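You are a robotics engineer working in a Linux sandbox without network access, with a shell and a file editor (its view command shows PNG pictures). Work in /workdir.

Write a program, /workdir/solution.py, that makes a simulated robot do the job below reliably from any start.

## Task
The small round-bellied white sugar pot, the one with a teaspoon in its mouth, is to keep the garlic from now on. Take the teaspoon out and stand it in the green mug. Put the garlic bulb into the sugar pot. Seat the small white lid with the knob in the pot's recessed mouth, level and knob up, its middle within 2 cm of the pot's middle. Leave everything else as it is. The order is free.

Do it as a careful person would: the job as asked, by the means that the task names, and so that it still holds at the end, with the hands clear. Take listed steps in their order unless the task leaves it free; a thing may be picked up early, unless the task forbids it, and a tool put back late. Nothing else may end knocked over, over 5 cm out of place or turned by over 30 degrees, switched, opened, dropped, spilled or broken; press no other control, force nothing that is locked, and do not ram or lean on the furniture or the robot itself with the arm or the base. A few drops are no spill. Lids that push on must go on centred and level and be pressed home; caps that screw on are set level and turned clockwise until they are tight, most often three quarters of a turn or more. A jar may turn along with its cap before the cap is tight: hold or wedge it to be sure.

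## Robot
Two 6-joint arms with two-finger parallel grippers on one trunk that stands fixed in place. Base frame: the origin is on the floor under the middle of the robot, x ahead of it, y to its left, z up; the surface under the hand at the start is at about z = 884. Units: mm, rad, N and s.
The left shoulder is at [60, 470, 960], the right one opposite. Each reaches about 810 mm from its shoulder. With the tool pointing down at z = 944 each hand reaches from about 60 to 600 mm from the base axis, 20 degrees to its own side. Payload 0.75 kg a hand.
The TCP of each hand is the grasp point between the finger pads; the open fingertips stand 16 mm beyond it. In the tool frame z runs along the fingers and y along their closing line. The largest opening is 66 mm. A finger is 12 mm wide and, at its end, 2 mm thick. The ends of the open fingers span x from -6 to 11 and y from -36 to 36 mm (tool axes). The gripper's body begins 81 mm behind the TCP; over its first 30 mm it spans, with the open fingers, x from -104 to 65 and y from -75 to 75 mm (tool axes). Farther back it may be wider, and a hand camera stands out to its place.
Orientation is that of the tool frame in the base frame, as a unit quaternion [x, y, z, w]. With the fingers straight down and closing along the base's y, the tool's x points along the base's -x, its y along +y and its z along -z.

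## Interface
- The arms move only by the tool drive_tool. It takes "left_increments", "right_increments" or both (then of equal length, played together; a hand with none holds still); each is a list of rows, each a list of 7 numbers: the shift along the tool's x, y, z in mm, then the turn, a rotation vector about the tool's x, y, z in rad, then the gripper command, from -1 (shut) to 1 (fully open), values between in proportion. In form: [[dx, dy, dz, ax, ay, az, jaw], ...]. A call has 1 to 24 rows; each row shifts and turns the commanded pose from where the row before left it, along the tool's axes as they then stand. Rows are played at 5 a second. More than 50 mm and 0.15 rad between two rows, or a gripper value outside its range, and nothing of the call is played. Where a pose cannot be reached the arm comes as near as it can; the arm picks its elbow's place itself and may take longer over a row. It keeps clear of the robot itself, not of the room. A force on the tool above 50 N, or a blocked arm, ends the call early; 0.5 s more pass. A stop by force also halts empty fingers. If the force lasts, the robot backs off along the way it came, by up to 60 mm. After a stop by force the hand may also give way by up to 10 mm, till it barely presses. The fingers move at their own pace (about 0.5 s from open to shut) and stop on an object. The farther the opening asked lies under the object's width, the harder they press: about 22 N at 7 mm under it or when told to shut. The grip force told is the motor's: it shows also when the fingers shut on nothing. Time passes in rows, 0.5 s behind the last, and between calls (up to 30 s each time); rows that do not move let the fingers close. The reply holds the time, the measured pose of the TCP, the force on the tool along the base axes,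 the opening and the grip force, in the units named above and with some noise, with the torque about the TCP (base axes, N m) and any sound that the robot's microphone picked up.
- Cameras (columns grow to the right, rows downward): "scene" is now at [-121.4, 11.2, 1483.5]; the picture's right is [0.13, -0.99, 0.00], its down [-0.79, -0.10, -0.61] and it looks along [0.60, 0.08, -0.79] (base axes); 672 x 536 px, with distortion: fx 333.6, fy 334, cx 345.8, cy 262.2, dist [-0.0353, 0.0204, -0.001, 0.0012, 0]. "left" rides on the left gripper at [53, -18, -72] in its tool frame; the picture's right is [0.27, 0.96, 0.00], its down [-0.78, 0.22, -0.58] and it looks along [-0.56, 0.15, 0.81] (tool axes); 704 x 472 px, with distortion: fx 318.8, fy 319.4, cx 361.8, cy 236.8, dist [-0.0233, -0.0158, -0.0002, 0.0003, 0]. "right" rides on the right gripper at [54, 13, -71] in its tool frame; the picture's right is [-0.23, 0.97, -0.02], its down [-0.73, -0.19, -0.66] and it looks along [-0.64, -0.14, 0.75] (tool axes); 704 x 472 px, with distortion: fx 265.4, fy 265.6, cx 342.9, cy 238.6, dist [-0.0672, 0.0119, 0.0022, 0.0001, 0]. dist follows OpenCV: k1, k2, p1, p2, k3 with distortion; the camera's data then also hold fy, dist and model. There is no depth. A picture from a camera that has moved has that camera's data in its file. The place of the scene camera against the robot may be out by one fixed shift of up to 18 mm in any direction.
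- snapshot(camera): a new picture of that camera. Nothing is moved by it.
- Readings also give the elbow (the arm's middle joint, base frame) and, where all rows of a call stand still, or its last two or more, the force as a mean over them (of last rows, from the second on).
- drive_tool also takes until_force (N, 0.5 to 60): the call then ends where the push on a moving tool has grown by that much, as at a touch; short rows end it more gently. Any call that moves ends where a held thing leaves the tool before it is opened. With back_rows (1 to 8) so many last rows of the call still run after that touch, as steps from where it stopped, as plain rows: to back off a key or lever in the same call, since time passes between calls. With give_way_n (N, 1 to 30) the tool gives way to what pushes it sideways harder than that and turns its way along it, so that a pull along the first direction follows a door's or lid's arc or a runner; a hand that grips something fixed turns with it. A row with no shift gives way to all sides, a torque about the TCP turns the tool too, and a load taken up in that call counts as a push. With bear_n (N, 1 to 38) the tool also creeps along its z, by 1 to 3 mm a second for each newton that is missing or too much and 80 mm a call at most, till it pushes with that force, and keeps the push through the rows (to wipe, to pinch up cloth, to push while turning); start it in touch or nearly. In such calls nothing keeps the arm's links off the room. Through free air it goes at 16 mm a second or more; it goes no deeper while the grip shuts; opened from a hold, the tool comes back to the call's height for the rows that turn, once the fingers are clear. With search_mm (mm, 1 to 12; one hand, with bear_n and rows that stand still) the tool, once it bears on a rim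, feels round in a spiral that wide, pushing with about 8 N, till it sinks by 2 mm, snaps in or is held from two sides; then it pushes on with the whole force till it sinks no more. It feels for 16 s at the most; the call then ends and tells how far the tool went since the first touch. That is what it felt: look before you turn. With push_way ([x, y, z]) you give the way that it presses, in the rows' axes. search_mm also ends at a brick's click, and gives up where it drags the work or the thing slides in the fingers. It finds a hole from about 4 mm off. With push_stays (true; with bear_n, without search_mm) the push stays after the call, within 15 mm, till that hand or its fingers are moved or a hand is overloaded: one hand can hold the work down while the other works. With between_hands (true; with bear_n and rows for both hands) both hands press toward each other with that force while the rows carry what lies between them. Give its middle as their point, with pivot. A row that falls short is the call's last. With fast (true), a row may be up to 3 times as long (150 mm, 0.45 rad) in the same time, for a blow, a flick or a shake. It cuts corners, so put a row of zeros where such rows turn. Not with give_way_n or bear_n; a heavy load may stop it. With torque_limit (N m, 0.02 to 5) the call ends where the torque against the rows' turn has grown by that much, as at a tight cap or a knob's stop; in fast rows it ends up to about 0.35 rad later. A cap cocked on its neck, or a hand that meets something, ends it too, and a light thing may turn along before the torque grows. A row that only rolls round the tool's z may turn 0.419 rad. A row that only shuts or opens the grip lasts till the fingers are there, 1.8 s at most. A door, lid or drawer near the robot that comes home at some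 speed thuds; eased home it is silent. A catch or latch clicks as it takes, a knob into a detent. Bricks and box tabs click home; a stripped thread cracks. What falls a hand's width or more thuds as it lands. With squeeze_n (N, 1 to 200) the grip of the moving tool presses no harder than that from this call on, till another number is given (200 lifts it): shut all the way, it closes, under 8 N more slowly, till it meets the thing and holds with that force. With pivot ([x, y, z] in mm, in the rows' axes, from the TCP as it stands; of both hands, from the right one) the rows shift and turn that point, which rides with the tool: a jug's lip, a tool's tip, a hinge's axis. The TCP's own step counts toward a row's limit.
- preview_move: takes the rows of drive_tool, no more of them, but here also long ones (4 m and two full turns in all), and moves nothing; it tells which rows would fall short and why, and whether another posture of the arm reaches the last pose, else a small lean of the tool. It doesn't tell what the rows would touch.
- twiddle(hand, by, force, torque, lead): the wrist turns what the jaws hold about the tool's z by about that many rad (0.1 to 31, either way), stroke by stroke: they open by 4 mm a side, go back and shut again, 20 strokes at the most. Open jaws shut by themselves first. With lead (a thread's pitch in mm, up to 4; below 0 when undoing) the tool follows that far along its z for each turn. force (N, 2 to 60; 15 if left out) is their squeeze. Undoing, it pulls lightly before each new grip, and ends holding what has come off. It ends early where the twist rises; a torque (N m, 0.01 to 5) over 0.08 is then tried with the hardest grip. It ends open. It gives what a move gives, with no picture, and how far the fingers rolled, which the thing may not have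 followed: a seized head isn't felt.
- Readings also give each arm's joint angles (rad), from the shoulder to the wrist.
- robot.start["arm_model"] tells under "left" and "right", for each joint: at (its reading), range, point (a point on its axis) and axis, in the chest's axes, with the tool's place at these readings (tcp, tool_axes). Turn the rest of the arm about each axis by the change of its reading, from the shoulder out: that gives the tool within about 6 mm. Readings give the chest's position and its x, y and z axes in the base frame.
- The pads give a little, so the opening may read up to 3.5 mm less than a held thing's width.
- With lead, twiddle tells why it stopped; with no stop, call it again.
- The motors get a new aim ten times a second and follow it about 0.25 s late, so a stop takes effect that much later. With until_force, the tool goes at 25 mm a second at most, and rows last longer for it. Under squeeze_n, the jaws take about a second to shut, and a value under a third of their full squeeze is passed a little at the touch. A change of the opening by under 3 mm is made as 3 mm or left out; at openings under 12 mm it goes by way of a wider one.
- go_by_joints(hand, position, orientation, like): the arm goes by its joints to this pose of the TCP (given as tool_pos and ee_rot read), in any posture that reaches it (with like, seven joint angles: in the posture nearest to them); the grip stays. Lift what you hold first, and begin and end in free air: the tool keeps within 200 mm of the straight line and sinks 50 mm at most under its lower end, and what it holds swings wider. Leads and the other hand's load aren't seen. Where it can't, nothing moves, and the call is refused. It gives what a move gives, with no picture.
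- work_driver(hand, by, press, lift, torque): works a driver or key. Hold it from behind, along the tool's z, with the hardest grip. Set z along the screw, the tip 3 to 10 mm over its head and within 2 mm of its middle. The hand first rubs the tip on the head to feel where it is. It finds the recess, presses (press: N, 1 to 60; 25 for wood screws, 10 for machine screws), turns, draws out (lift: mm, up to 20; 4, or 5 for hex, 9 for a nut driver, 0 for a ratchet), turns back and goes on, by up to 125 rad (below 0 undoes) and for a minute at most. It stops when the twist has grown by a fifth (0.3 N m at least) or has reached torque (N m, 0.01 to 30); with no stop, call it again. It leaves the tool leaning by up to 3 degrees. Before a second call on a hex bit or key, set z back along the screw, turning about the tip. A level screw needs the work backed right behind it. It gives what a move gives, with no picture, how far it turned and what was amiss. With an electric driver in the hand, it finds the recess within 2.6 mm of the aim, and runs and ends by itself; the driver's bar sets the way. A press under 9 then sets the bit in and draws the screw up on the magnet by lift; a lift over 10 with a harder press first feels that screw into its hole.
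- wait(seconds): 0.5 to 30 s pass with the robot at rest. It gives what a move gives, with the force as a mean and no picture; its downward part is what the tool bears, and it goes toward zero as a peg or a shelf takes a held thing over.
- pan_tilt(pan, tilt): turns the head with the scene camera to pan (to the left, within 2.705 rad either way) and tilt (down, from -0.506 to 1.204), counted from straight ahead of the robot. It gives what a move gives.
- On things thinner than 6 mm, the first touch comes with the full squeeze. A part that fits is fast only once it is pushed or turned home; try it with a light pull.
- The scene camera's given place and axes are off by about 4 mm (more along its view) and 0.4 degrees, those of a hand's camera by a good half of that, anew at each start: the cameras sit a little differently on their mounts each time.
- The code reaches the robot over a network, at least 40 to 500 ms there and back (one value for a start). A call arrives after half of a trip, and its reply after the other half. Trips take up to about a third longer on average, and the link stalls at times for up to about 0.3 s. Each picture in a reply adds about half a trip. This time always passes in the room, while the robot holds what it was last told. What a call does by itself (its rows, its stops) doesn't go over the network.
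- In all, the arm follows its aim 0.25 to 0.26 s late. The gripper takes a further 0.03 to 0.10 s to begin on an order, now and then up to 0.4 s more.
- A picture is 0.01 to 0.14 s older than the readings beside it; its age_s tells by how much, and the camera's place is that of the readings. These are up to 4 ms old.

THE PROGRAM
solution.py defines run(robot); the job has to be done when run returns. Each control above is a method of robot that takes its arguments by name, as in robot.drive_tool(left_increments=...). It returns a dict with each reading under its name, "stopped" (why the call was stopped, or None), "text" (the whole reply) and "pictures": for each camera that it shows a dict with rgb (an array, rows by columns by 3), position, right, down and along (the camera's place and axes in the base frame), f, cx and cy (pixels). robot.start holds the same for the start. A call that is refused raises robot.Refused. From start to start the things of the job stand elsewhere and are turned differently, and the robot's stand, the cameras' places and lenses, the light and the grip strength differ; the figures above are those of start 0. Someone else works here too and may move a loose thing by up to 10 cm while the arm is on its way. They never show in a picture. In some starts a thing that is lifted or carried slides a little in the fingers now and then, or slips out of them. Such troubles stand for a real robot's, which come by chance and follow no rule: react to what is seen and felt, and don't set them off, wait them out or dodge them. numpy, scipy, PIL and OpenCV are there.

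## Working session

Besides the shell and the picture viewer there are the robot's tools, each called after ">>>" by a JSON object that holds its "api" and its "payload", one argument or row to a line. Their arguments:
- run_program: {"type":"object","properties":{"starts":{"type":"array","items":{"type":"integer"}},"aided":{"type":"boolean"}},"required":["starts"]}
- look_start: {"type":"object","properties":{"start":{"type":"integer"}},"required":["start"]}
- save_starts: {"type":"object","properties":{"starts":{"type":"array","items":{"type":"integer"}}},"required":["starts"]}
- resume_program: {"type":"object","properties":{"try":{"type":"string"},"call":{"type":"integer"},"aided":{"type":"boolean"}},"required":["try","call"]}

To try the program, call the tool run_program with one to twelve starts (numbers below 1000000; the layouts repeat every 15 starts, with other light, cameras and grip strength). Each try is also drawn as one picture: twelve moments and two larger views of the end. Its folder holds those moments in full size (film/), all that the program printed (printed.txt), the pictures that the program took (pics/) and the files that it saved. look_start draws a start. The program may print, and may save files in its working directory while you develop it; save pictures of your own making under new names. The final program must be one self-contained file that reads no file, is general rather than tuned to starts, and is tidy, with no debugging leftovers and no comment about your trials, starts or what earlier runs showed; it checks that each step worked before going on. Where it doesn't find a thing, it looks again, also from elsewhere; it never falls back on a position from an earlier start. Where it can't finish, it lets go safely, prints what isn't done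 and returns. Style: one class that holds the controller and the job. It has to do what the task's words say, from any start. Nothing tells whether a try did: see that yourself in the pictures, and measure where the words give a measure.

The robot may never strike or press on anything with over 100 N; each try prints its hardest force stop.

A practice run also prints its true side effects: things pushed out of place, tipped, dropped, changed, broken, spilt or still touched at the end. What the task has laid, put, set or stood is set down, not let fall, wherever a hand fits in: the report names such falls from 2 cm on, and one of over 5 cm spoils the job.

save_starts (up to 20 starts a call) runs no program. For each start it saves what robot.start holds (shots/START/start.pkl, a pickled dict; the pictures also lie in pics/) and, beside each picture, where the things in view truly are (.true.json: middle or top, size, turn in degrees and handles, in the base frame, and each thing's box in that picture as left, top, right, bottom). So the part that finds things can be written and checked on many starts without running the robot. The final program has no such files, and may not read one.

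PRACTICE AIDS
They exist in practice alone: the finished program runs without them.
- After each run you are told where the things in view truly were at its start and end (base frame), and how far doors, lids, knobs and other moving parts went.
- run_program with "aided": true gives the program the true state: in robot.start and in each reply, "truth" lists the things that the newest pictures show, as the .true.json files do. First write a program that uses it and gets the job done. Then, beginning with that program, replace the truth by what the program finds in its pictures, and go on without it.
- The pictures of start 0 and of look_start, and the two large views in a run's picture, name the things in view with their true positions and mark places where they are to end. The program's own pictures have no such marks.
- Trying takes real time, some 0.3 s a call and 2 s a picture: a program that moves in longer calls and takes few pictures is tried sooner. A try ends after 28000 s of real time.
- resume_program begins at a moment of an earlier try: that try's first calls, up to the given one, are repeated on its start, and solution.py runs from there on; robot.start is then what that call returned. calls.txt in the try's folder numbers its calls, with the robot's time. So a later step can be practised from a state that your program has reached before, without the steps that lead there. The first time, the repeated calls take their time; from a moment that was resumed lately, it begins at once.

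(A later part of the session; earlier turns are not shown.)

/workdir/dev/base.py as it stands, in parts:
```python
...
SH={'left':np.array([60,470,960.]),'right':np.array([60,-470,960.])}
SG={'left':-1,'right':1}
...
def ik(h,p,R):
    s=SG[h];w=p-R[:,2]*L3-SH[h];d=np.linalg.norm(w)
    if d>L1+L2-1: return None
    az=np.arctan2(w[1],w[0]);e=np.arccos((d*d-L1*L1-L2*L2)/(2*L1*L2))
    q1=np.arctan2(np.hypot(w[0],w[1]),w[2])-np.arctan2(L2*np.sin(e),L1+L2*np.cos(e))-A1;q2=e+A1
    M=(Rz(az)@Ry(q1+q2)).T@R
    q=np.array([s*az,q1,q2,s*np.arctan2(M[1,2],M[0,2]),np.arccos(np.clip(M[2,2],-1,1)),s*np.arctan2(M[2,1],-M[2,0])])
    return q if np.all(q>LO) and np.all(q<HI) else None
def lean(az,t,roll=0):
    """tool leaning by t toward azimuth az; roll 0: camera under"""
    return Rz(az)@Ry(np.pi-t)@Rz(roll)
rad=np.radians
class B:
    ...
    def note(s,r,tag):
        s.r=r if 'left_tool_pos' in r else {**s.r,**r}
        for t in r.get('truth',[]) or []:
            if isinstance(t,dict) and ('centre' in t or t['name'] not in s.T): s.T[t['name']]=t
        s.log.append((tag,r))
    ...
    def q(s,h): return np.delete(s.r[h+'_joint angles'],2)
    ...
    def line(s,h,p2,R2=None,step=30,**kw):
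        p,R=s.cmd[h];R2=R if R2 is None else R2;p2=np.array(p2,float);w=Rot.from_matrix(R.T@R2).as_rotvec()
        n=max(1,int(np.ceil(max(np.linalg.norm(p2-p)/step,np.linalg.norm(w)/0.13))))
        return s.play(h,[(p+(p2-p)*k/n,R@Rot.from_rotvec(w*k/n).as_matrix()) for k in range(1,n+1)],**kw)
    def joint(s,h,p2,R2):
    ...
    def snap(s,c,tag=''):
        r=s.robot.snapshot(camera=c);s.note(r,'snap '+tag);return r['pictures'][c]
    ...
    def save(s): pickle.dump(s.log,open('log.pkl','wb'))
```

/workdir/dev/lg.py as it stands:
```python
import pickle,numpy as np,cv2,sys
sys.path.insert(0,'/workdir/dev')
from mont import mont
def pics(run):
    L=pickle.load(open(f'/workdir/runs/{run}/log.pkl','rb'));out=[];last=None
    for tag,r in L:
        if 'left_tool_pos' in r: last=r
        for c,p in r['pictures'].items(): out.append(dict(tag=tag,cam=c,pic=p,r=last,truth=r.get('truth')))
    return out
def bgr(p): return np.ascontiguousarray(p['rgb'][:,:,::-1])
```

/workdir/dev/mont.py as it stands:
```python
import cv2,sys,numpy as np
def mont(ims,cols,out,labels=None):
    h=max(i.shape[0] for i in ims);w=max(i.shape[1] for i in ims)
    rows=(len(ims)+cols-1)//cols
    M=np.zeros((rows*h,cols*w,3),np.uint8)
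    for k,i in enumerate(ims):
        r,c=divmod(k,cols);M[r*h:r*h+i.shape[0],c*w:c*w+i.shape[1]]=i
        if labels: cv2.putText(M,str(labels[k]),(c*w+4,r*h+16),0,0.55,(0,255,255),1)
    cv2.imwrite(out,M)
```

View /workdir/dev/m0.png

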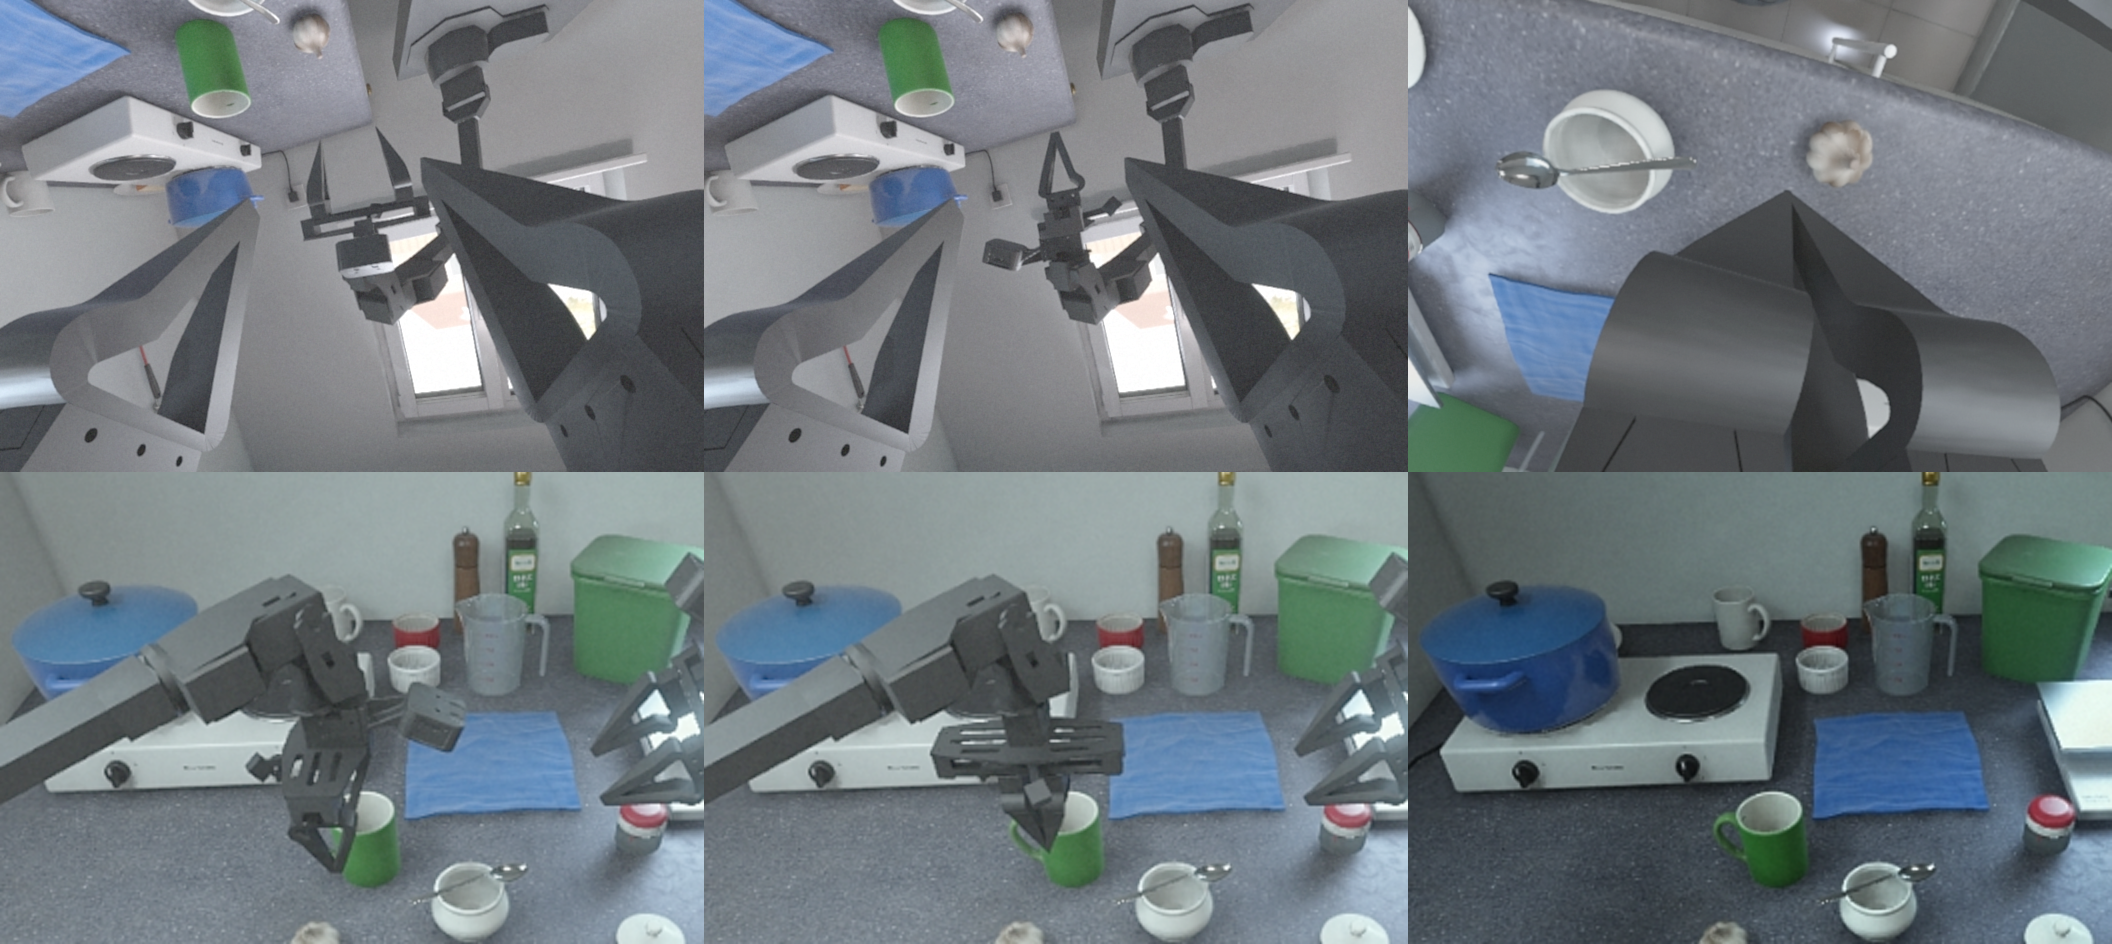

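```bash
cd /workdir && cat > dev/cam.py <<'E'
import numpy as np,cv2
from scipy.spatial.transform import Rotation as Rot
class Cam:
    def __init__(s,p):
        s.K=np.array([[p['f'],0,p['cx']],[0,p.get('fy',p['f']),p['cy']],[0,0,1.]]);s.d=np.array(p.get('dist',np.zeros(5)),float)
        s.R=Rot.from_matrix(np.array([p['right'],p['down'],p['along']]).T).as_matrix();s.c=np.array(p['position'],float);s.im=p['rgb']
    def pc(s,Xc):
        x=Xc[...,0]/Xc[...,2];y=Xc[...,1]/Xc[...,2];r2=x*x+y*y;k1,k2,p1,p2,k3=s.d
        r2c=np.minimum(r2,4);g=1+k1*r2c+k2*r2c*r2c
        return np.stack([s.K[0,0]*(x*g+2*p1*x*y+p2*(r2+2*x*x))+s.K[0,2],s.K[1,1]*(y*g+p1*(r2+2*y*y)+2*p2*x*y)+s.K[1,2]],-1)
    def proj(s,X): return s.pc((np.asarray(X,float)-s.c)@s.R)
    def rayc(s,uv):
        n=cv2.undistortPointsIter(np.asarray(uv,float).reshape(-1,1,2),s.K,s.d,None,None,(3,50,1e-9)).reshape(-1,2)
        v=np.c_[n,np.ones(len(n))];return v/np.linalg.norm(v,axis=1)[:,None]
    def plane(s,uv,z):
        v=s.rayc(uv)@s.R.T;return s.c+v*((z-s.c[2])/v[:,2])[:,None]
def circ(c,r,n=72):
    a=np.arange(n)*2*np.pi/n;return np.c_[c[0]+r*np.cos(a),c[1]+r*np.sin(a),np.full(n,c[2])]
E
cat > dev/ov.py <<'E'
from lg import *
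from cam import *
P=pics('003_start0')
ims=[]
for i in [3,5,9,14,16,22,27,19,29]:
    c=Cam(P[i]['pic']);im=bgr(P[i]['pic']).copy()
    for cc,r in [((390,26,947),36),((360,-178,890),38),((360,-178,915),8),((482,153,977),38),((349,197,905),27),((349,197,934),3)]:
        X=circ(cc,r)
        if ((X-c.c)@c.R[:,2]).min()<20: continue
        cv2.polylines(im,[np.int32(c.proj(X)*16)],True,(0,0,255),1,cv2.LINE_AA,4)
    h=P[i]['cam']
    if h!='scene':
        R=Rot.from_quat(P[i]['r'][h+'_ee_rot']).as_matrix();p=np.array(P[i]['r'][h+'_tool_pos'])
        for x in [[0,0,0],[0,33,0],[0,-33,0],[0,33,16],[0,-33,16]]:
            cv2.circle(im,tuple(np.int32(c.proj(p+R@x))),2,(0,255,255),-1)
    ims.append(im[:330,100:600])
mont(ims,3,'/workdir/dev/m0.png')
E
cd dev && python3 ov.py
```

```text
(no output)
```

View /workdir/dev/m0.png

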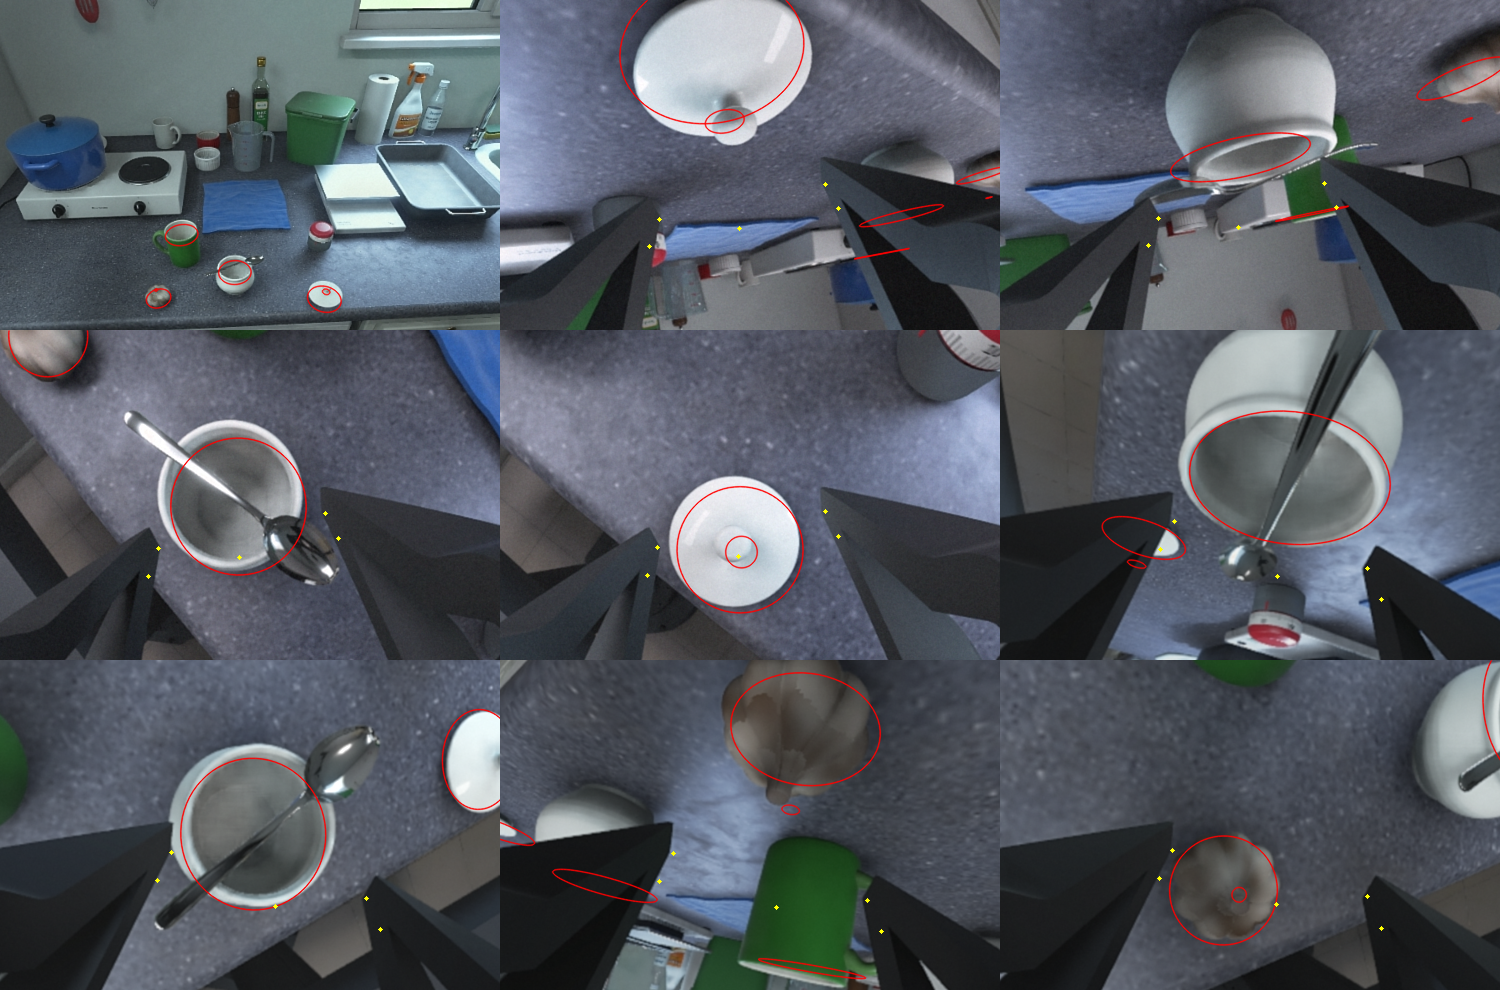

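```bash
cd /workdir/dev && cat > sfm.py <<'E'
from lg import *
from cam import *
from scipy.optimize import least_squares
from scipy.sparse import lil_matrix
import copy
np.set_printoptions(precision=1,suppress=True,linewidth=170)
def fingermask(c,p,R,gap):
    m=np.zeros(c.im.shape[:2],np.uint8)
    for s in(-1,1):
        pts=[]
        for z,x0,x1,t in[(20,-4,8,4),(-25,-18,27,24),(-45,-24,33,28),(-60,-26,28,30)]:
            for x in(x0,x1):
                for y in(gap/2-2,gap/2+t): pts.append([x,s*y,z])
        X=(p+np.array(pts)@R.T-c.c)@c.R
        uv=X[:,:2]/np.maximum(X[:,2:],1)*c.K[0,0]+c.K[:2,2]
        cv2.fillConvexPoly(m,cv2.convexHull(np.int32(np.r_[uv,c.pc(X[:16])])),1)
    return m
X0,Y0,W,H=280,-420,840,400
def ortho(v,z0,objs):
    c=v['c'];gx,gy=np.mgrid[0:H,0:W];X=np.stack([gx+X0,gy+Y0,np.full(gx.shape,z0)],-1).astype(float)
    Xc=(X-c.c)@c.R;ok=(Xc[...,2]>10)&(np.hypot(Xc[...,0],Xc[...,1])<1.7*Xc[...,2]);Xc[...,2]=np.maximum(Xc[...,2],10)
    uv=c.pc(Xc).astype(np.float32)
    m=v['fm'].copy()
    for (x,y,r,h) in objs:
        Pn=np.r_[circ((x,y,z0),r),circ((x,y,z0+h),r)];Q=(Pn-c.c)@c.R;Q=Q[np.hypot(Q[:,0],Q[:,1])<2.2*Q[:,2]]
        if len(Q)>2: cv2.fillConvexPoly(m,cv2.convexHull(np.int32(c.pc(Q))),1)
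    g=np.log(c.im.astype(np.float32).mean(2)+10)
    o=cv2.remap(cv2.GaussianBlur(g,(0,0),0.6),uv[...,0],uv[...,1],cv2.INTER_LINEAR)
    d=np.linalg.norm(X-c.c,axis=-1)
    ok&=cv2.remap(1-m,uv[...,0],uv[...,1],cv2.INTER_NEAREST)>0
    ok&=(d/c.K[0,0]*d/(c.c[2]-z0)<3.0)
    ok&=v['inside'](X)
    w=ok.astype(np.float32);G=lambda a,s:cv2.GaussianBlur(a*w,(0,0),s)/(cv2.GaussianBlur(w,(0,0),s)+1e-4)
    hp=(G(o,0.7)-G(o,3))*w;hp/=np.sqrt(G(hp*hp,8))+1e-4
    return hp.astype(np.float32),ok
def solve(run,inside,verbose=True):
    P=pics(run);T={t['name']:t for p in P[:3] for t in p['truth'] if 'centre' in t}
    z0=T['sugar bowl']['foot_top_z'][0]
    objs=[(*t['centre'][:2],max(t['size'][:2])/2+8,t['foot_top_z'][1]-z0+5) for n,t in T.items() if 'size' in t]
    V=[]
    for i,p in enumerate(P):
        h=p['cam']
        if h=='scene' or p['tag']=='snap hand': continue
        c=Cam(p['pic']);R=Rot.from_quat(p['r'][h+'_ee_rot']).as_matrix();t=np.array(p['r'][h+'_tool_pos'])
        V.append(dict(i=i,h=h,c=c,c0=copy.copy(c),R=R,t=t,fm=fingermask(c,t,R,p['r'][h+'_finger_gap']),inside=inside,q=np.delete(p['r'][h+'_joint angles'],2),r=p['r']))
    x=np.zeros((len(V),6))
    def apply(x):
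        for v,e in zip(V,x):
            E=Rot.from_rotvec(e[3:]/100).as_matrix();v['c'].R=E@v['c0'].R;v['c'].c=v['t']+e[:3]+E@(v['c0'].c-v['t'])
    for it,S in enumerate([28,16,6,3]):
        O=[ortho(v,z0,objs) for v in V];M=[];r=14
        for a in range(len(V)):
            full=cv2.erode(O[a][1].astype(np.uint8),np.ones((2*r+1,2*r+1)))
            G=[(gx,gy) for gx in range(r+S,H-r-S-1,22) for gy in range(r+S,W-r-S-1,22) if full[gx,gy]]
            for b in range(a+1,len(V)):
                A=[];Bp=[]
                for gx,gy in G:
                    if not O[b][1][gx,gy]: continue
                    cc=cv2.matchTemplate(O[b][0][gx-r-S:gx+r+S+1,gy-r-S:gy+r+S+1],O[a][0][gx-r:gx+r+1,gy-r:gy+r+1],cv2.TM_CCORR)/(2*r+1)**2
                    k=np.unravel_index(cc.argmax(),cc.shape)
                    if cc[k]<0.5 or min(k)==0 or max(k)==2*S: continue
                    sp=lambda l,m,n:0.5*(l-n)/(l-2*m+n)
                    A.append([gx+X0,gy+Y0,z0]);Bp.append([gx+X0+k[0]-S+sp(*cc[k[0]-1:k[0]+2,k[1]]),gy+Y0+k[1]-S+sp(*cc[k[0],k[1]-1:k[1]+2]),z0])
                if len(A)>=4:
                    M.append((a,b,(np.array(A)-V[a]['c'].c)@V[a]['c'].R,(np.array(Bp)-V[b]['c'].c)@V[b]['c'].R))
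        def res(xx):
            xx=xx.reshape(-1,6);apply(xx);o=[]
            for a,b,A,Bp in M:
                f=lambda c,d:(lambda v:(c.c+v*((z0-c.c[2])/v[:,2])[:,None])[:,:2])(d@c.R.T)
                o.append((f(V[a]['c'],A)-f(V[b]['c'],Bp)).ravel())
            return np.concatenate(o+[xx.ravel()*0.02,xx[:,:3].mean(0)*20,[xx[:,5].mean()*20]])
        x=least_squares(res,x.ravel(),loss='soft_l1' if it<1 else 'cauchy',f_scale=[2,1,.5,.5][it],max_nfev=25).x.reshape(-1,6)
        e=res(x.ravel());print(it,len(M),len(e)//2,np.median(abs(e)))
    n=np.zeros(len(V),int)
    for a,b,A,_ in M: n[a]+=len(A);n[b]+=len(A)
    for v,e,k in zip(V,x,n):
        v['e']=e;v['n']=k;v.pop('inside')
        if verbose: print(v['i'],v['h'][0],k,'q',np.degrees(v['q']).round(),'dp',e[:3],'rot',np.degrees(e[3:]/100),'tool',np.degrees(v['R'].T@e[3:]/100))
    pickle.dump((V,T),open(f'/workdir/runs/{run}/sfm.pkl','wb'))
if __name__=='__main__':
    solve('003_start0',lambda X:(X[...,0]>325-0.09*X[...,1])&(X[...,0]<570))
E
time python3 sfm.py
```

```text
0 108 1423 0.0757342277149533
1 102 1375 0.053822775374548826
2 100 1420 0.055619194663876215
3 97 1344 0.05189599655328436
1 r 259 q [ 61.  23.  44.   0. 114.  61.] dp [ 1.5 -1.4 -2.9] rot [-0.8  1.3 -0.9] tool [0.7 1.3 0.9]
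2 l 143 q [ 50.   7.  61.   0. 113.  49.] dp [-1.3  3.1 -2.2] rot [-0.2  2.1  1.2] tool [ 0.3  2.1 -1.1]
4 r 200 q [ 44. -14. 118.   0.  45.   0.] dp [-0.4  1.2 -3.5] rot [ 0.3  1.9 -1.5] tool [-0.5  1.2  2.1]
5 r 38 q [ 44.  -8. 128.   0.  19.   0.] dp [ 0.3  0.1 -2.7] rot [ 0.3  1.9 -1.7] tool [-0.   1.1  2.3]
7 r 205 q [ 44.  -9. 120.   1.  31.  -0.] dp [-0.5  0.4 -3.8] rot [ 0.3  2.  -1.6] tool [-0.3  1.2  2.2]
8 r 144 q [ 65.  14.  89. -27.  44.  42.] dp [ 1.5 -4.3 -4. ] rot [-0.2  1.7 -1.9] tool [0.6 1.5 2. ]
9 r 80 q [ 66.  16.  99. -52.  29.  69.] dp [ 3.8 -5.7 -2.9] rot [ 0.   1.3 -2.3] tool [1.2 1.  2.1]
10 r 60 q [57. 14. 88. -1. 40.  1.] dp [-0.1 -3.3 -2.8] rot [-0.2  2.1 -1.4] tool [-0.4  1.3  2.1]
11 r 62 q [56. 14. 83.  0. 48. 60.] dp [ 0.6 -3.4 -3.7] rot [-0.1  2.  -1.3] tool [0.8 1.1 2. ]
12 r 240 q [ 56.  14.  83.   0.  48. 120.] dp [ 1.  -4.3 -3.9] rot [ 0.   2.2 -1.3] tool [1.4 0.1 2.1]
13 r 30 q [ 56.  14.  83.   0.  48. 165.] dp [ 0.7 -4.8 -4.3] rot [ 0.1  2.2 -1.3] tool [ 1.1 -0.9  2.1]
14 r 17 q [ 56.  21.  79.   0.  45. 165.] dp [ 0.7 -5.1 -3.7] rot [-0.1  2.1 -1.4] tool [ 0.9 -1.   2.1]
15 r 165 q [ 45.  -8. 112.   0.  42. 165.] dp [-1.4 -2.  -5.2] rot [ 0.7  1.8 -1.4] tool [ 0.9 -0.6  2.1]
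16 r 105 q [ 45.  -4. 122.  -0.  26. 166.] dp [-0.6 -2.5 -3.9] rot [ 0.6  1.7 -1.6] tool [ 0.6 -0.7  2.3]
17 r 159 q [ 45.  -8. 113.   0.  41. 165.] dp [-1.5 -1.9 -5.3] rot [ 0.7  1.7 -1.4] tool [ 0.8 -0.6  2.2]
18 l 119 q [ 43. -18. 122.   0.  45.  -0.] dp [ 1.3  2.8 -2.5] rot [-1.4  2.6  2.4] tool [ 1.2  0.9 -3.5]
19 l 82 q [ 43. -12. 131.   1.  21.  -1.] dp [ 3.4  4.9 -2.1] rot [-1.4  2.6  2.8] tool [ 0.4  0.9 -3.9]
20 l 76 q [ 43. -13. 123.   1.  31.  -1.] dp [ 2.1  4.2 -2.3] rot [-1.5  2.7  2.5] tool [ 0.8  0.9 -3.8]
21 l 0 q [ 53.   5. 102.  -0.  34.   0.] dp [-0.  -0.  15.7] rot [-0.  -0.  -0.2] tool [ 0.1 -0.   0.1]
22 l 0 q [ 49.  19.  83.  16.  51. -32.] dp [-0.  -0.  15.7] rot [-0.   0.  -0.2] tool [0.1 0.  0.1]
23 l 0 q [53.  5. 95.  0. 41. -1.] dp [-0.  -0.  15.7] rot [ 0.   0.  -0.2] tool [0.1 0.  0.1]
24 l 0 q [ 53.   6.  91.  -0.  48. -59.] dp [-0.  -0.  15.7] rot [ 0.   0.  -0.2] tool [ 0.  -0.1  0.1]
25 l 87 q [  53.    6.   91.    0.   49. -120.] dp [-0.5  3.7 -4.4] rot [-0.8  3.1  1.9] tool [ 0.4 -1.8 -3.3]
26 l 5 q [  53.    6.   91.   -0.   49. -165.] dp [-3.3  6.7 -0.2] rot [-0.2  2.7  2.2] tool [-0.3 -1.5 -3.1]
27 l 0 q [  53.   15.   85.   -0.   51. -165.] dp [-0.  -0.  15.7] rot [-0.  -0.  -0.2] tool [-0.1 -0.   0.1]
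28 l 65 q [  44.  -13.  112.    0.   46. -165.] dp [-2.9  1.7 -3.5] rot [-1.2  2.6  2.2] tool [-0.7 -1.2 -3.3]
29 l 40 q [  44.   -9.  124.   -0.   29. -164.] dp [-1.1  3.3 -3.4] rot [-1.2  2.3  2.8] tool [-0.1 -0.9 -3.7]
30 l 63 q [  43.  -13.  114.    0.   45. -165.] dp [-3.   1.8 -3.6] rot [-1.2  2.5  2.2] tool [-0.7 -1.2 -3.3]
34 l 66 q [52. 15. 66. -0. 99. 51.] dp [-0.4  4.6 -1.9] rot [-0.4  2.3  1.7] tool [ 0.4  2.3 -1.7]
real	0m22.867s
user	0m30.639s
sys	0m0.831s
```

```bash
cd /workdir && cat > dev/e3.py <<'E'
def run(robot):
    b=B(robot);T=b.T
    z0=T['sugar bowl']['foot_top_z'][0];pot=T['sugar bowl']['centre']
    park={'left':[300,470,1170],'right':[300,-470,1170]}
    for h in SH: b.joint(h,park[h],lean(0,0))
    b.note(robot.pan_tilt(pan=0,tilt=0.8),'pt');b.snap('scene')
    rng=np.random.default_rng(int(z0))
    for h in SH:
        n=0;sg=-SG[h]
        while n<26:
            p=np.array([pot[0]+rng.uniform(-90,60),sg*rng.uniform(-60,300),z0+rng.uniform(150,210)])
            az=np.arctan2(p[1]-SH[h][1],p[0]-60)+rng.uniform(-.5,.5)
            roll=rng.uniform(-170,170) if n%2 else rng.choice([-1,1])*rng.uniform(120,175)
            R=lean(az,rad(rng.uniform(10,45)),rad(roll))
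            look=R@[-.58,0,.8]
            if ik(h,p,R) is None or look[2]>-0.5: continue
            b.joint(h,p,R);b.log[-1][1]['cmd']=b.cmd[h];b.snap(h);n+=1
            if n%5==0:
                for k in range(2):
                    p2=p+rng.uniform(-15,15,3)
                    if ik(h,p2,R) is not None: b.line(h,p2);b.log[-1][1]['cmd']=b.cmd[h];b.snap(h)
        b.joint(h,park[h],lean(0,0))
    b.note(robot.pan_tilt(pan=0.3,tilt=0.6),'pt');b.snap('scene')
    b.save()
E
cat dev/base.py dev/e3.py > solution.py
```

```text
(no output)
```

>>> {"api": "run_program", "payload": {
  "starts": [3,4],
  "aided": true
}}

```text
start 3: the program ran to its end; ended at 294 s after 170 calls; force stops 0; side effects: none; picture: runs/004_start3/film.png
truly, at the start (base frame, mm): teaspoon middle [485.0, -78.0, 988.0], turned -76.0 degrees; mug top [561.0, 194.0, 924.0], turned 159.0 degrees; garlic bulb middle [493.0, 90.0, 943.0], turned -43.0 degrees; sugar bowl middle [485.0, -78.0, 950.0], turned -76.0 degrees; sugar bowl lid middle [464.0, -249.0, 935.0], turned 54.0 degrees; mug middle [545.0, 200.0, 965.0], turned 159.0 degrees
truly, at the end (base frame, mm): teaspoon middle [485.0, -78.0, 988.0], turned -76.0 degrees; mug top [561.0, 194.0, 924.0], turned 159.0 degrees; garlic bulb middle [493.0, 90.0, 943.0], turned -43.0 degrees; sugar bowl middle [485.0, -78.0, 950.0], turned -76.0 degrees; sugar bowl lid middle [464.0, -249.0, 935.0], turned 54.0 degrees; mug middle [545.0, 200.0, 965.0], turned 159.0 degrees; kitchen scale tare button middle [661.0, -532.0, 941.0], slid to -0.0 (shut 0.0, open 2.0); hot plate plug middle [698.0, 683.0, 1097.0], turned 1.0 degrees
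truly, parts that move: right hot plate heat dial turns from 210 (shut) to 0 (open) degrees: 210 at the start, 210 to 210 on the way, 210 at the end; left hot plate heat dial turns from 210 (shut) to 0 (open) degrees: 210 at the start, 210 to 210 on the way, 210 at the end; kitchen scale tare button slides from 0 (shut) to 2 (open) mm: -0 at the start, -0 to -0 on the way, -0 at the end; dial turns from 0 (shut) to 355 (open) degrees: 0 at the start, 0 to 0 on the way, 0 at the end

start 4: the program ran to its end; ended at 321 s after 171 calls; force stops 0; side effects: none; picture: runs/004_start4/film.png
truly, at the start (base frame, mm): teaspoon middle [386.0, -27.0, 978.0], turned -92.0 degrees; mug top [497.0, 162.0, 915.0], turned -82.0 degrees; garlic bulb middle [333.0, 193.0, 933.0], turned 104.0 degrees; sugar bowl middle [386.0, -27.0, 940.0], turned -92.0 degrees; sugar bowl lid middle [338.0, -301.0, 926.0], turned -76.0 degrees; mug middle [499.0, 144.0, 955.0], turned -82.0 degrees; dial middle [579.0, -251.0, 955.0], turned to 0.0 degrees (shut 0.0, open 355.0); kitchen timer middle [579.0, -251.0, 925.0], turned -67.0 degrees; right hot plate heat dial middle [635.0, 226.0, 951.0], turned to 210.0 degrees (shut 210.0, open 0.0)
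truly, at the end (base frame, mm): teaspoon middle [386.0, -27.0, 978.0], turned -92.0 degrees; garlic bulb middle [333.0, 193.0, 933.0], turned 104.0 degrees; sugar bowl middle [386.0, -27.0, 940.0], turned -92.0 degrees; sugar bowl lid middle [338.0, -301.0, 926.0], turned -76.0 degrees; kitchen scale tare button middle [523.0, -515.0, 932.0], slid to -0.0 (shut 0.0, open 2.0); left hot plate heat dial middle [643.0, 456.0, 951.0], turned to 210.0 degrees (shut 210.0, open 0.0); dial middle [579.0, -251.0, 955.0], turned to 0.0 degrees (shut 0.0, open 355.0); kitchen scale middle [633.0, -432.0, 936.0], turned -81.0 degrees; hot plate plug middle [639.0, 719.0, 1088.0], turned -2.0 degrees; kitchen timer middle [579.0, -251.0, 925.0], turned -67.0 degrees; mug middle [499.0, 144.0, 955.0], turned -82.0 degrees; left unit top drawer middle [447.0, -583.0, 765.0], slid to 0.0 (shut 0.0, open 380.0)
truly, parts that move: dial turns from 0 (shut) to 355 (open) degrees: 0 at the start, 0 to 0 on the way, 0 at the end; right hot plate heat dial turns from 210 (shut) to 0 (open) degrees: 210 at the start, 210 to 210 on the way, 210 at the end; left hot plate heat dial turns from 210 (shut) to 0 (open) degrees: 210 at the start, 210 to 210 on the way, 210 at the end; left unit top drawer slides from 0 (shut) to 380 (open) mm: 0 at the start, 0 to 0 on the way, 0 at the end; kitchen scale tare button slides from 0 (shut) to 2 (open) mm: -0 at the start, -0 to -0 on the way, -0 at the end
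```

```bash
cd /workdir/dev && cat > o.py <<'E'
from lg import *
from cam import *
ims=[]
for run,z0 in [('004_start3',917),('004_start4',908)]:
    c=Cam(pics(run)[3]['pic']);gx,gy=np.mgrid[0:500,0:1000];uv=c.proj(np.stack([700-gx,500-gy,0*gx+z0],-1)).astype(np.float32)
    im=cv2.remap(c.im[:,:,::-1].copy(),uv[...,0],uv[...,1],cv2.INTER_CUBIC)
    for x in range(300,700,100): cv2.line(im,(0,700-x),(1000,700-x),(0,255,255));cv2.putText(im,str(x),(0,700-x),0,.6,(0,255,255))
    ims.append(cv2.resize(im,None,fx=.6,fy=.6))
mont(ims,2,'m0.png')
E
python3 o.py
```

```text
(no output)
```

View /workdir/dev/m0.png

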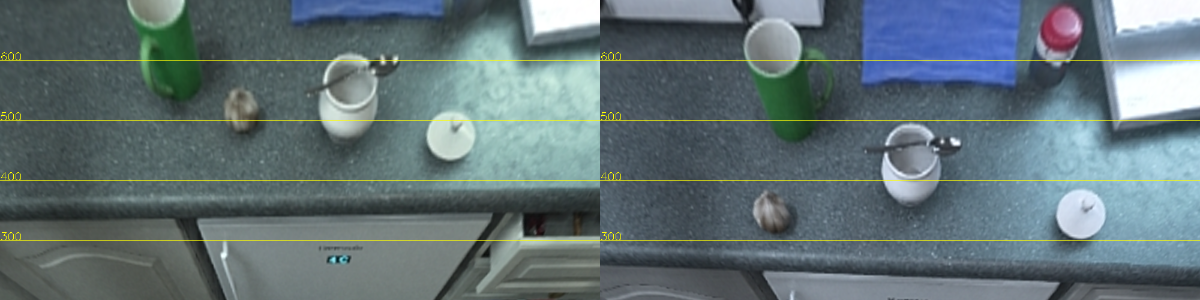

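```bash
cd /workdir/dev && cat > s2.py <<'E'
from sfm import *
import sys
if sys.argv[1]=='3': solve('004_start3',lambda X:(X[...,0]>390-0.02*X[...,1])&(X[...,0]<655),False)
else: solve('004_start4',lambda X:(X[...,0]>290+0.035*X[...,1])&(X[...,0]<550),False)
E
(OMP_NUM_THREADS=1 timeout 550 python3 s2.py 3 & OMP_NUM_THREADS=1 timeout 550 python3 s2.py 4; wait)
cat > kfit.py <<'E'
from base import *
from cam import *
from scipy.optimize import least_squares
np.set_printoptions(precision=2,suppress=True,linewidth=170)
def frames(h,q):
    s=SG[h];R=np.eye(3);p=SH[h].copy();A=[];P=[]
    for i,(ax,off) in enumerate([((0,0,s),(0,0,0)),((0,1,0),(59.55,0,300)),((0,1,0),(0,0,300)),((0,0,s),(0,0,0)),((0,1,0),(0,0,0)),((0,0,s),(0,0,199.7))]):
        A.append(R@ax);P.append(p.copy());R=R@Rot.from_rotvec(np.array(ax)*q[i]).as_matrix();p=p+R@off
    return np.array(A),np.array(P),p,R
def basis(v,use):
    A,P,p,R=frames(v['h'],v['q']);c=v['c0'].c;B={}
    tw=lambda a,o:np.r_[np.cross(a,c-o),a*100]*np.pi/180
    J=[tw(a,o) for a,o in zip(A,P)]
    B['off']=J
    B['mount']=[np.r_[R[:,k],0,0,0] for k in range(3)]+[tw(R[:,k],c) for k in range(3)]
    ms=[(0.8,(P[1]+P[2])/2*0.6+0.4*P[2]),(0.75,(P[2]+P[3])/2),(0.9,P[3]+R[:,2]*70)]
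    tq=[sum(m*np.cross((x-P[j])/1000,[0,0,-9.8])@A[j] for m,x in ms[k:]) for j,k in[(1,0),(2,1),(3,2),(4,2)]]
    B['sag']=[J[j]*t for j,t in zip([1,2,3,4],tq)]
    B['gsign']=[J[j]*np.tanh(t/0.15) for j,t in zip([3,4],tq[2:])]
    B['back']=[J[j]*v['dir'][j] for j in range(6)]
    B['gain']=[J[j]*v['q'][j] for j in range(6)]
    B['ecc']=[J[j]*f(v['q'][j]) for j in range(6) for f in(np.sin,np.cos)]
    B['len']=[np.r_[(P[2]-P[1])/306,0,0,0],np.r_[(P[3]-P[2])/300,0,0,0]]
    B['gauge']=[np.r_[np.eye(3)[k],0,0,0] for k in range(3)]+[np.r_[(c-[450,0,910])/100,0,0,0]]
    B['tilt']=[tw(np.eye(3)[k],SH[v['h']]) for k in range(2)]
    return np.array([b for u in use for b in B[u]]).T,[len(B[u]) for u in use]
if __name__=='__main__':
 for run in['004_start3','004_start4']:
  V,T=pickle.load(open(f'/workdir/runs/{run}/sfm.pkl','rb'))
  for h in SH:
    U=[v for v in V if v['h']==h]
    for a,b in zip(U,U[1:]): b['dir']=np.sign(b['q']-a['q'])
    U=[v for v in U[2:] if v['n']>30]
    y=np.concatenate([np.r_[v['c'].c-v['c0'].c,v['e'][3:]] for v in U])
    print(run,h,len(U),'raw',y.reshape(-1,6).mean(0),y.reshape(-1,6).std(0))
    for ex in[[],['sag'],['sag','gsign'],['sag','back'],['sag','gain'],['sag','ecc'],['sag','len','tilt'],['sag','gsign','back'],['sag','gsign','back','ecc','len','tilt']]:
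        use=['gauge','off','mount']+ex
        M=np.vstack([basis(v,use)[0] for v in U]);x=np.linalg.solve(M.T@M+0.01*np.eye(M.shape[1]),M.T@y)
        print('  ',(y-M@x).reshape(-1,6).std(0),ex)
        if ex==['sag','gsign','back']: keep=dict(zip(use,np.split(x,np.cumsum(basis(U[0],use)[1]))))
    print({k:v.round(2).tolist() for k,v in keep.items()})
E
python3 kfit.py
```

```text
bash:  1418 Killed                     OMP_NUM_THREADS=1 timeout 550 python3 s2.py 4
Traceback (most recent call last):
  File "/workdir/dev/kfit.py", line 29, in <module>
    V,T=pickle.load(open(f'/workdir/runs/{run}/sfm.pkl','rb'))
                    ~~~~^^^^^^^^^^^^^^^^^^^^^^^^^^^^^^^^^^^^^
FileNotFoundError: [Errno 2] No such file or directory: '/workdir/runs/004_start3/sfm.pkl'
```

```bash
cd /workdir/dev && python3 - <<'E'
s=open('sfm.py').read()
a=s.index("        def res(xx):");b=s.index("    n=np.zeros(len(V),int)")
s=s[:a]+'''        def hit(v,d):
            c=v['c'];w=d@c.R.T;X=c.c+w*((z0-c.c[2])/w[:,2])[:,None]
            D=np.concatenate([np.tile(np.eye(3),(len(X),1,1)),np.cross(np.eye(3)[None],(X-v['t'])[:,None])/100],1)
            D=D-D[:,:,2:]*(w/w[:,2:])[:,None]
            return X[:,:2].ravel(),D[:,:,:2].transpose(0,2,1).reshape(-1,6)
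        for k in range(8):
            Hh=np.eye(x.size)*1e-3;g=-x.ravel()*1e-3;E=[]
            for a,b,A,Bp in M:
                xa,Ja=hit(V[a],A);xb,Jb=hit(V[b],Bp);e=xa-xb;E.append(e);J=np.c_[Ja,-Jb]
                w=1/(1+(e/max(0.3,S*0.5**k))**2);ix=np.r_[a*6:a*6+6,b*6:b*6+6]
                Hh[np.ix_(ix,ix)]+=J.T@(J*w[:,None]);g[ix]-=J.T@(w*e)
            used=np.zeros((len(V),6));used[list({m[j] for m in M for j in(0,1)}),2]=1;u=used.ravel()
            Hh+=np.outer(u,u)*100;g-=100*u*(u@x.ravel())
            x+=np.linalg.solve(Hh,g).reshape(-1,6);apply(x)
        e=np.concatenate(E);print(it,len(M),len(e)//2,np.median(abs(e)),flush=True)
'''+s[b:]
s=s.replace("for gx,gy in G:\n","for gx,gy in (G if S<10 else G[(a+b)%3::3]):\n").replace("[28,16,6,3]","[26,9,3]")
open('sfm.py','w').write(s)
E
(OMP_NUM_THREADS=1 timeout 550 python3 s2.py 3 & OMP_NUM_THREADS=1 timeout 550 python3 s2.py 4; wait); python3 kfit.py
```

```text
0 1220 9738 0.07721462902588883
0 1491 15522 0.05483030164430147
1 1867 36739 0.047129337439784535
1 1948 53537 0.040874574426119636
2 1841 36850 0.04686469643752389
2 1884 50745 0.04127734445933129
004_start3 left 35 raw [ 3.36  2.55 -5.26 -3.78  2.39 -1.79] [1.78 1.03 2.34 1.03 1.02 0.74]
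   [0.31 0.19 0.29 0.16 0.1  0.09] []
   [0.29 0.18 0.28 0.15 0.1  0.09] ['sag']
   [0.29 0.18 0.27 0.15 0.1  0.09] ['sag', 'gsign']
   [0.28 0.17 0.26 0.15 0.09 0.07] ['sag', 'back']
   [0.29 0.17 0.27 0.14 0.1  0.08] ['sag', 'gain']
   [0.26 0.16 0.27 0.14 0.11 0.1 ] ['sag', 'ecc']
   [0.28 0.16 0.25 0.09 0.1  0.08] ['sag', 'len', 'tilt']
   [0.28 0.17 0.26 0.15 0.09 0.07] ['sag', 'gsign', 'back']
   [0.24 0.16 0.21 0.08 0.12 0.08] ['sag', 'gsign', 'back', 'ecc', 'len', 'tilt']
{'gauge': [-0.22, 5.06, -0.04, -0.21], 'off': [-0.93, 0.25, -0.16, 3.47, -0.48, -2.29], 'mount': [0.74, 1.09, 4.97, 0.02, -0.06, -0.41], 'sag': [-0.02, 0.01, -0.81, -0.02], 'gsign': [0.11, 0.13], 'back': [-0.0, -0.02, -0.04, 0.01, 0.01, -0.03]}
004_start3 right 35 raw [-4.54  1.73  3.52 -3.8  -4.67  5.8 ] [2.48 2.27 1.98 0.96 1.12 0.67]
   [0.34 0.32 0.33 0.09 0.1  0.11] []
   [0.33 0.32 0.32 0.08 0.1  0.1 ] ['sag']
   [0.34 0.32 0.32 0.08 0.1  0.1 ] ['sag', 'gsign']
   [0.28 0.27 0.29 0.09 0.11 0.09] ['sag', 'back']
   [0.32 0.32 0.31 0.08 0.1  0.11] ['sag', 'gain']
   [0.31 0.28 0.29 0.1  0.11 0.13] ['sag', 'ecc']
   [0.33 0.32 0.28 0.08 0.1  0.1 ] ['sag', 'len', 'tilt']
   [0.28 0.27 0.29 0.09 0.11 0.09] ['sag', 'gsign', 'back']
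   [0.25 0.24 0.23 0.09 0.13 0.11] ['sag', 'gsign', 'back', 'ecc', 'len', 'tilt']
{'gauge': [-1.28, 3.03, -1.14, -0.37], 'off': [0.53, -0.15, 0.03, -1.84, -0.06, -2.17], 'mount': [-1.9, 0.2, -6.36, -0.16, 0.13, -1.36], 'sag': [0.01, -0.02, 0.76, 0.53], 'gsign': [-0.04, -0.36], 'back': [-0.01, -0.03, -0.06, 0.01, -0.02, -0.02]}
004_start4 left 35 raw [-0.35  0.73 -1.03 -3.28 -0.2  -1.09] [1.89 2.68 1.13 0.27 0.71 0.56]
   [0.27 0.15 0.25 0.08 0.11 0.04] []
   [0.27 0.16 0.23 0.08 0.11 0.04] ['sag']
   [0.27 0.16 0.23 0.08 0.11 0.04] ['sag', 'gsign']
   [0.27 0.16 0.22 0.08 0.11 0.04] ['sag', 'back']
   [0.24 0.16 0.21 0.07 0.11 0.06] ['sag', 'gain']
   [0.21 0.16 0.21 0.07 0.11 0.08] ['sag', 'ecc']
   [0.26 0.15 0.22 0.06 0.11 0.04] ['sag', 'len', 'tilt']
   [0.27 0.16 0.22 0.08 0.11 0.04] ['sag', 'gsign', 'back']
   [0.21 0.15 0.18 0.07 0.11 0.08] ['sag', 'gsign', 'back', 'ecc', 'len', 'tilt']
{'gauge': [0.12, 3.41, -1.55, 1.0], 'off': [-0.12, 0.14, 0.6, 1.53, -1.31, -0.54], 'mount': [-3.13, 2.14, 5.12, -0.11, -0.18, 0.2], 'sag': [-0.02, -0.22, -0.58, 0.61], 'gsign': [0.07, -0.21], 'back': [-0.0, 0.01, -0.01, -0.01, -0.0, -0.01]}
004_start4 right 35 raw [-2.01  3.24  0.9  -2.19 -3.14  2.53] [1.05 1.22 1.36 0.65 0.46 0.38]
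   [0.3  0.33 0.64 0.21 0.11 0.11] []
   [0.29 0.32 0.63 0.21 0.13 0.11] ['sag']
   [0.29 0.31 0.61 0.21 0.14 0.11] ['sag', 'gsign']
   [0.28 0.34 0.57 0.19 0.16 0.12] ['sag', 'back']
   [0.3  0.32 0.61 0.2  0.12 0.1 ] ['sag', 'gain']
   [0.29 0.28 0.56 0.19 0.13 0.1 ] ['sag', 'ecc']
   [0.26 0.23 0.13 0.07 0.1  0.04] ['sag', 'len', 'tilt']
   [0.28 0.33 0.56 0.2  0.16 0.12] ['sag', 'gsign', 'back']
   [0.24 0.21 0.13 0.07 0.1  0.07] ['sag', 'gsign', 'back', 'ecc', 'len', 'tilt']
{'gauge': [-4.36, 5.75, -1.56, 1.04], 'off': [-0.14, 0.37, 0.64, -1.28, -1.12, -0.88], 'mount': [-0.92, 0.57, -1.06, -0.07, 0.07, -1.01], 'sag': [-0.02, -0.17, 1.02, -0.62], 'gsign': [-0.22, 0.64], 'back': [-0.0, 0.03, 0.01, 0.01, 0.06, 0.01]}
```

```bash
cd /workdir/dev && cat > fr.py <<'E'
from base import *
import sys
D={h:[] for h in SH}
ims=[]
from mont import mont
for run in['004_start3','004_start4']:
  L=pickle.load(open(f'/workdir/runs/{run}/log.pkl','rb'))
  for h in SH:
    prev=None;D=[]
    for k,(tag,r) in enumerate(L):
        if 'cmd' in r and h in L[k+1][1]['pictures']:
            q=np.delete(r[h+'_joint angles'],2);qc=ik(h,*r['cmd'])
            if prev is not None: D.append(np.degrees(np.r_[qc-prev,qc-q]))
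            prev=q
    D=np.array(D)
    for j in range(6):
        im=np.full((200,260,3),255,np.uint8)
        for y in range(-2,3): cv2.line(im,(0,100-y*40),(255,100-y*40),(200,200,200) if y else (0,0,0))
        cv2.line(im,(130,0),(130,195),(0,0,0))
        for a,b in zip(D[:,j],D[:,6+j]): cv2.circle(im,(int(130+np.arcsinh(a)*20),int(100-b*40)),2,(0,0,255),-1)
        ims.append(im)
mont(ims,6,'m0.png')
E
python3 fr.py
```

```text
(no output)
```

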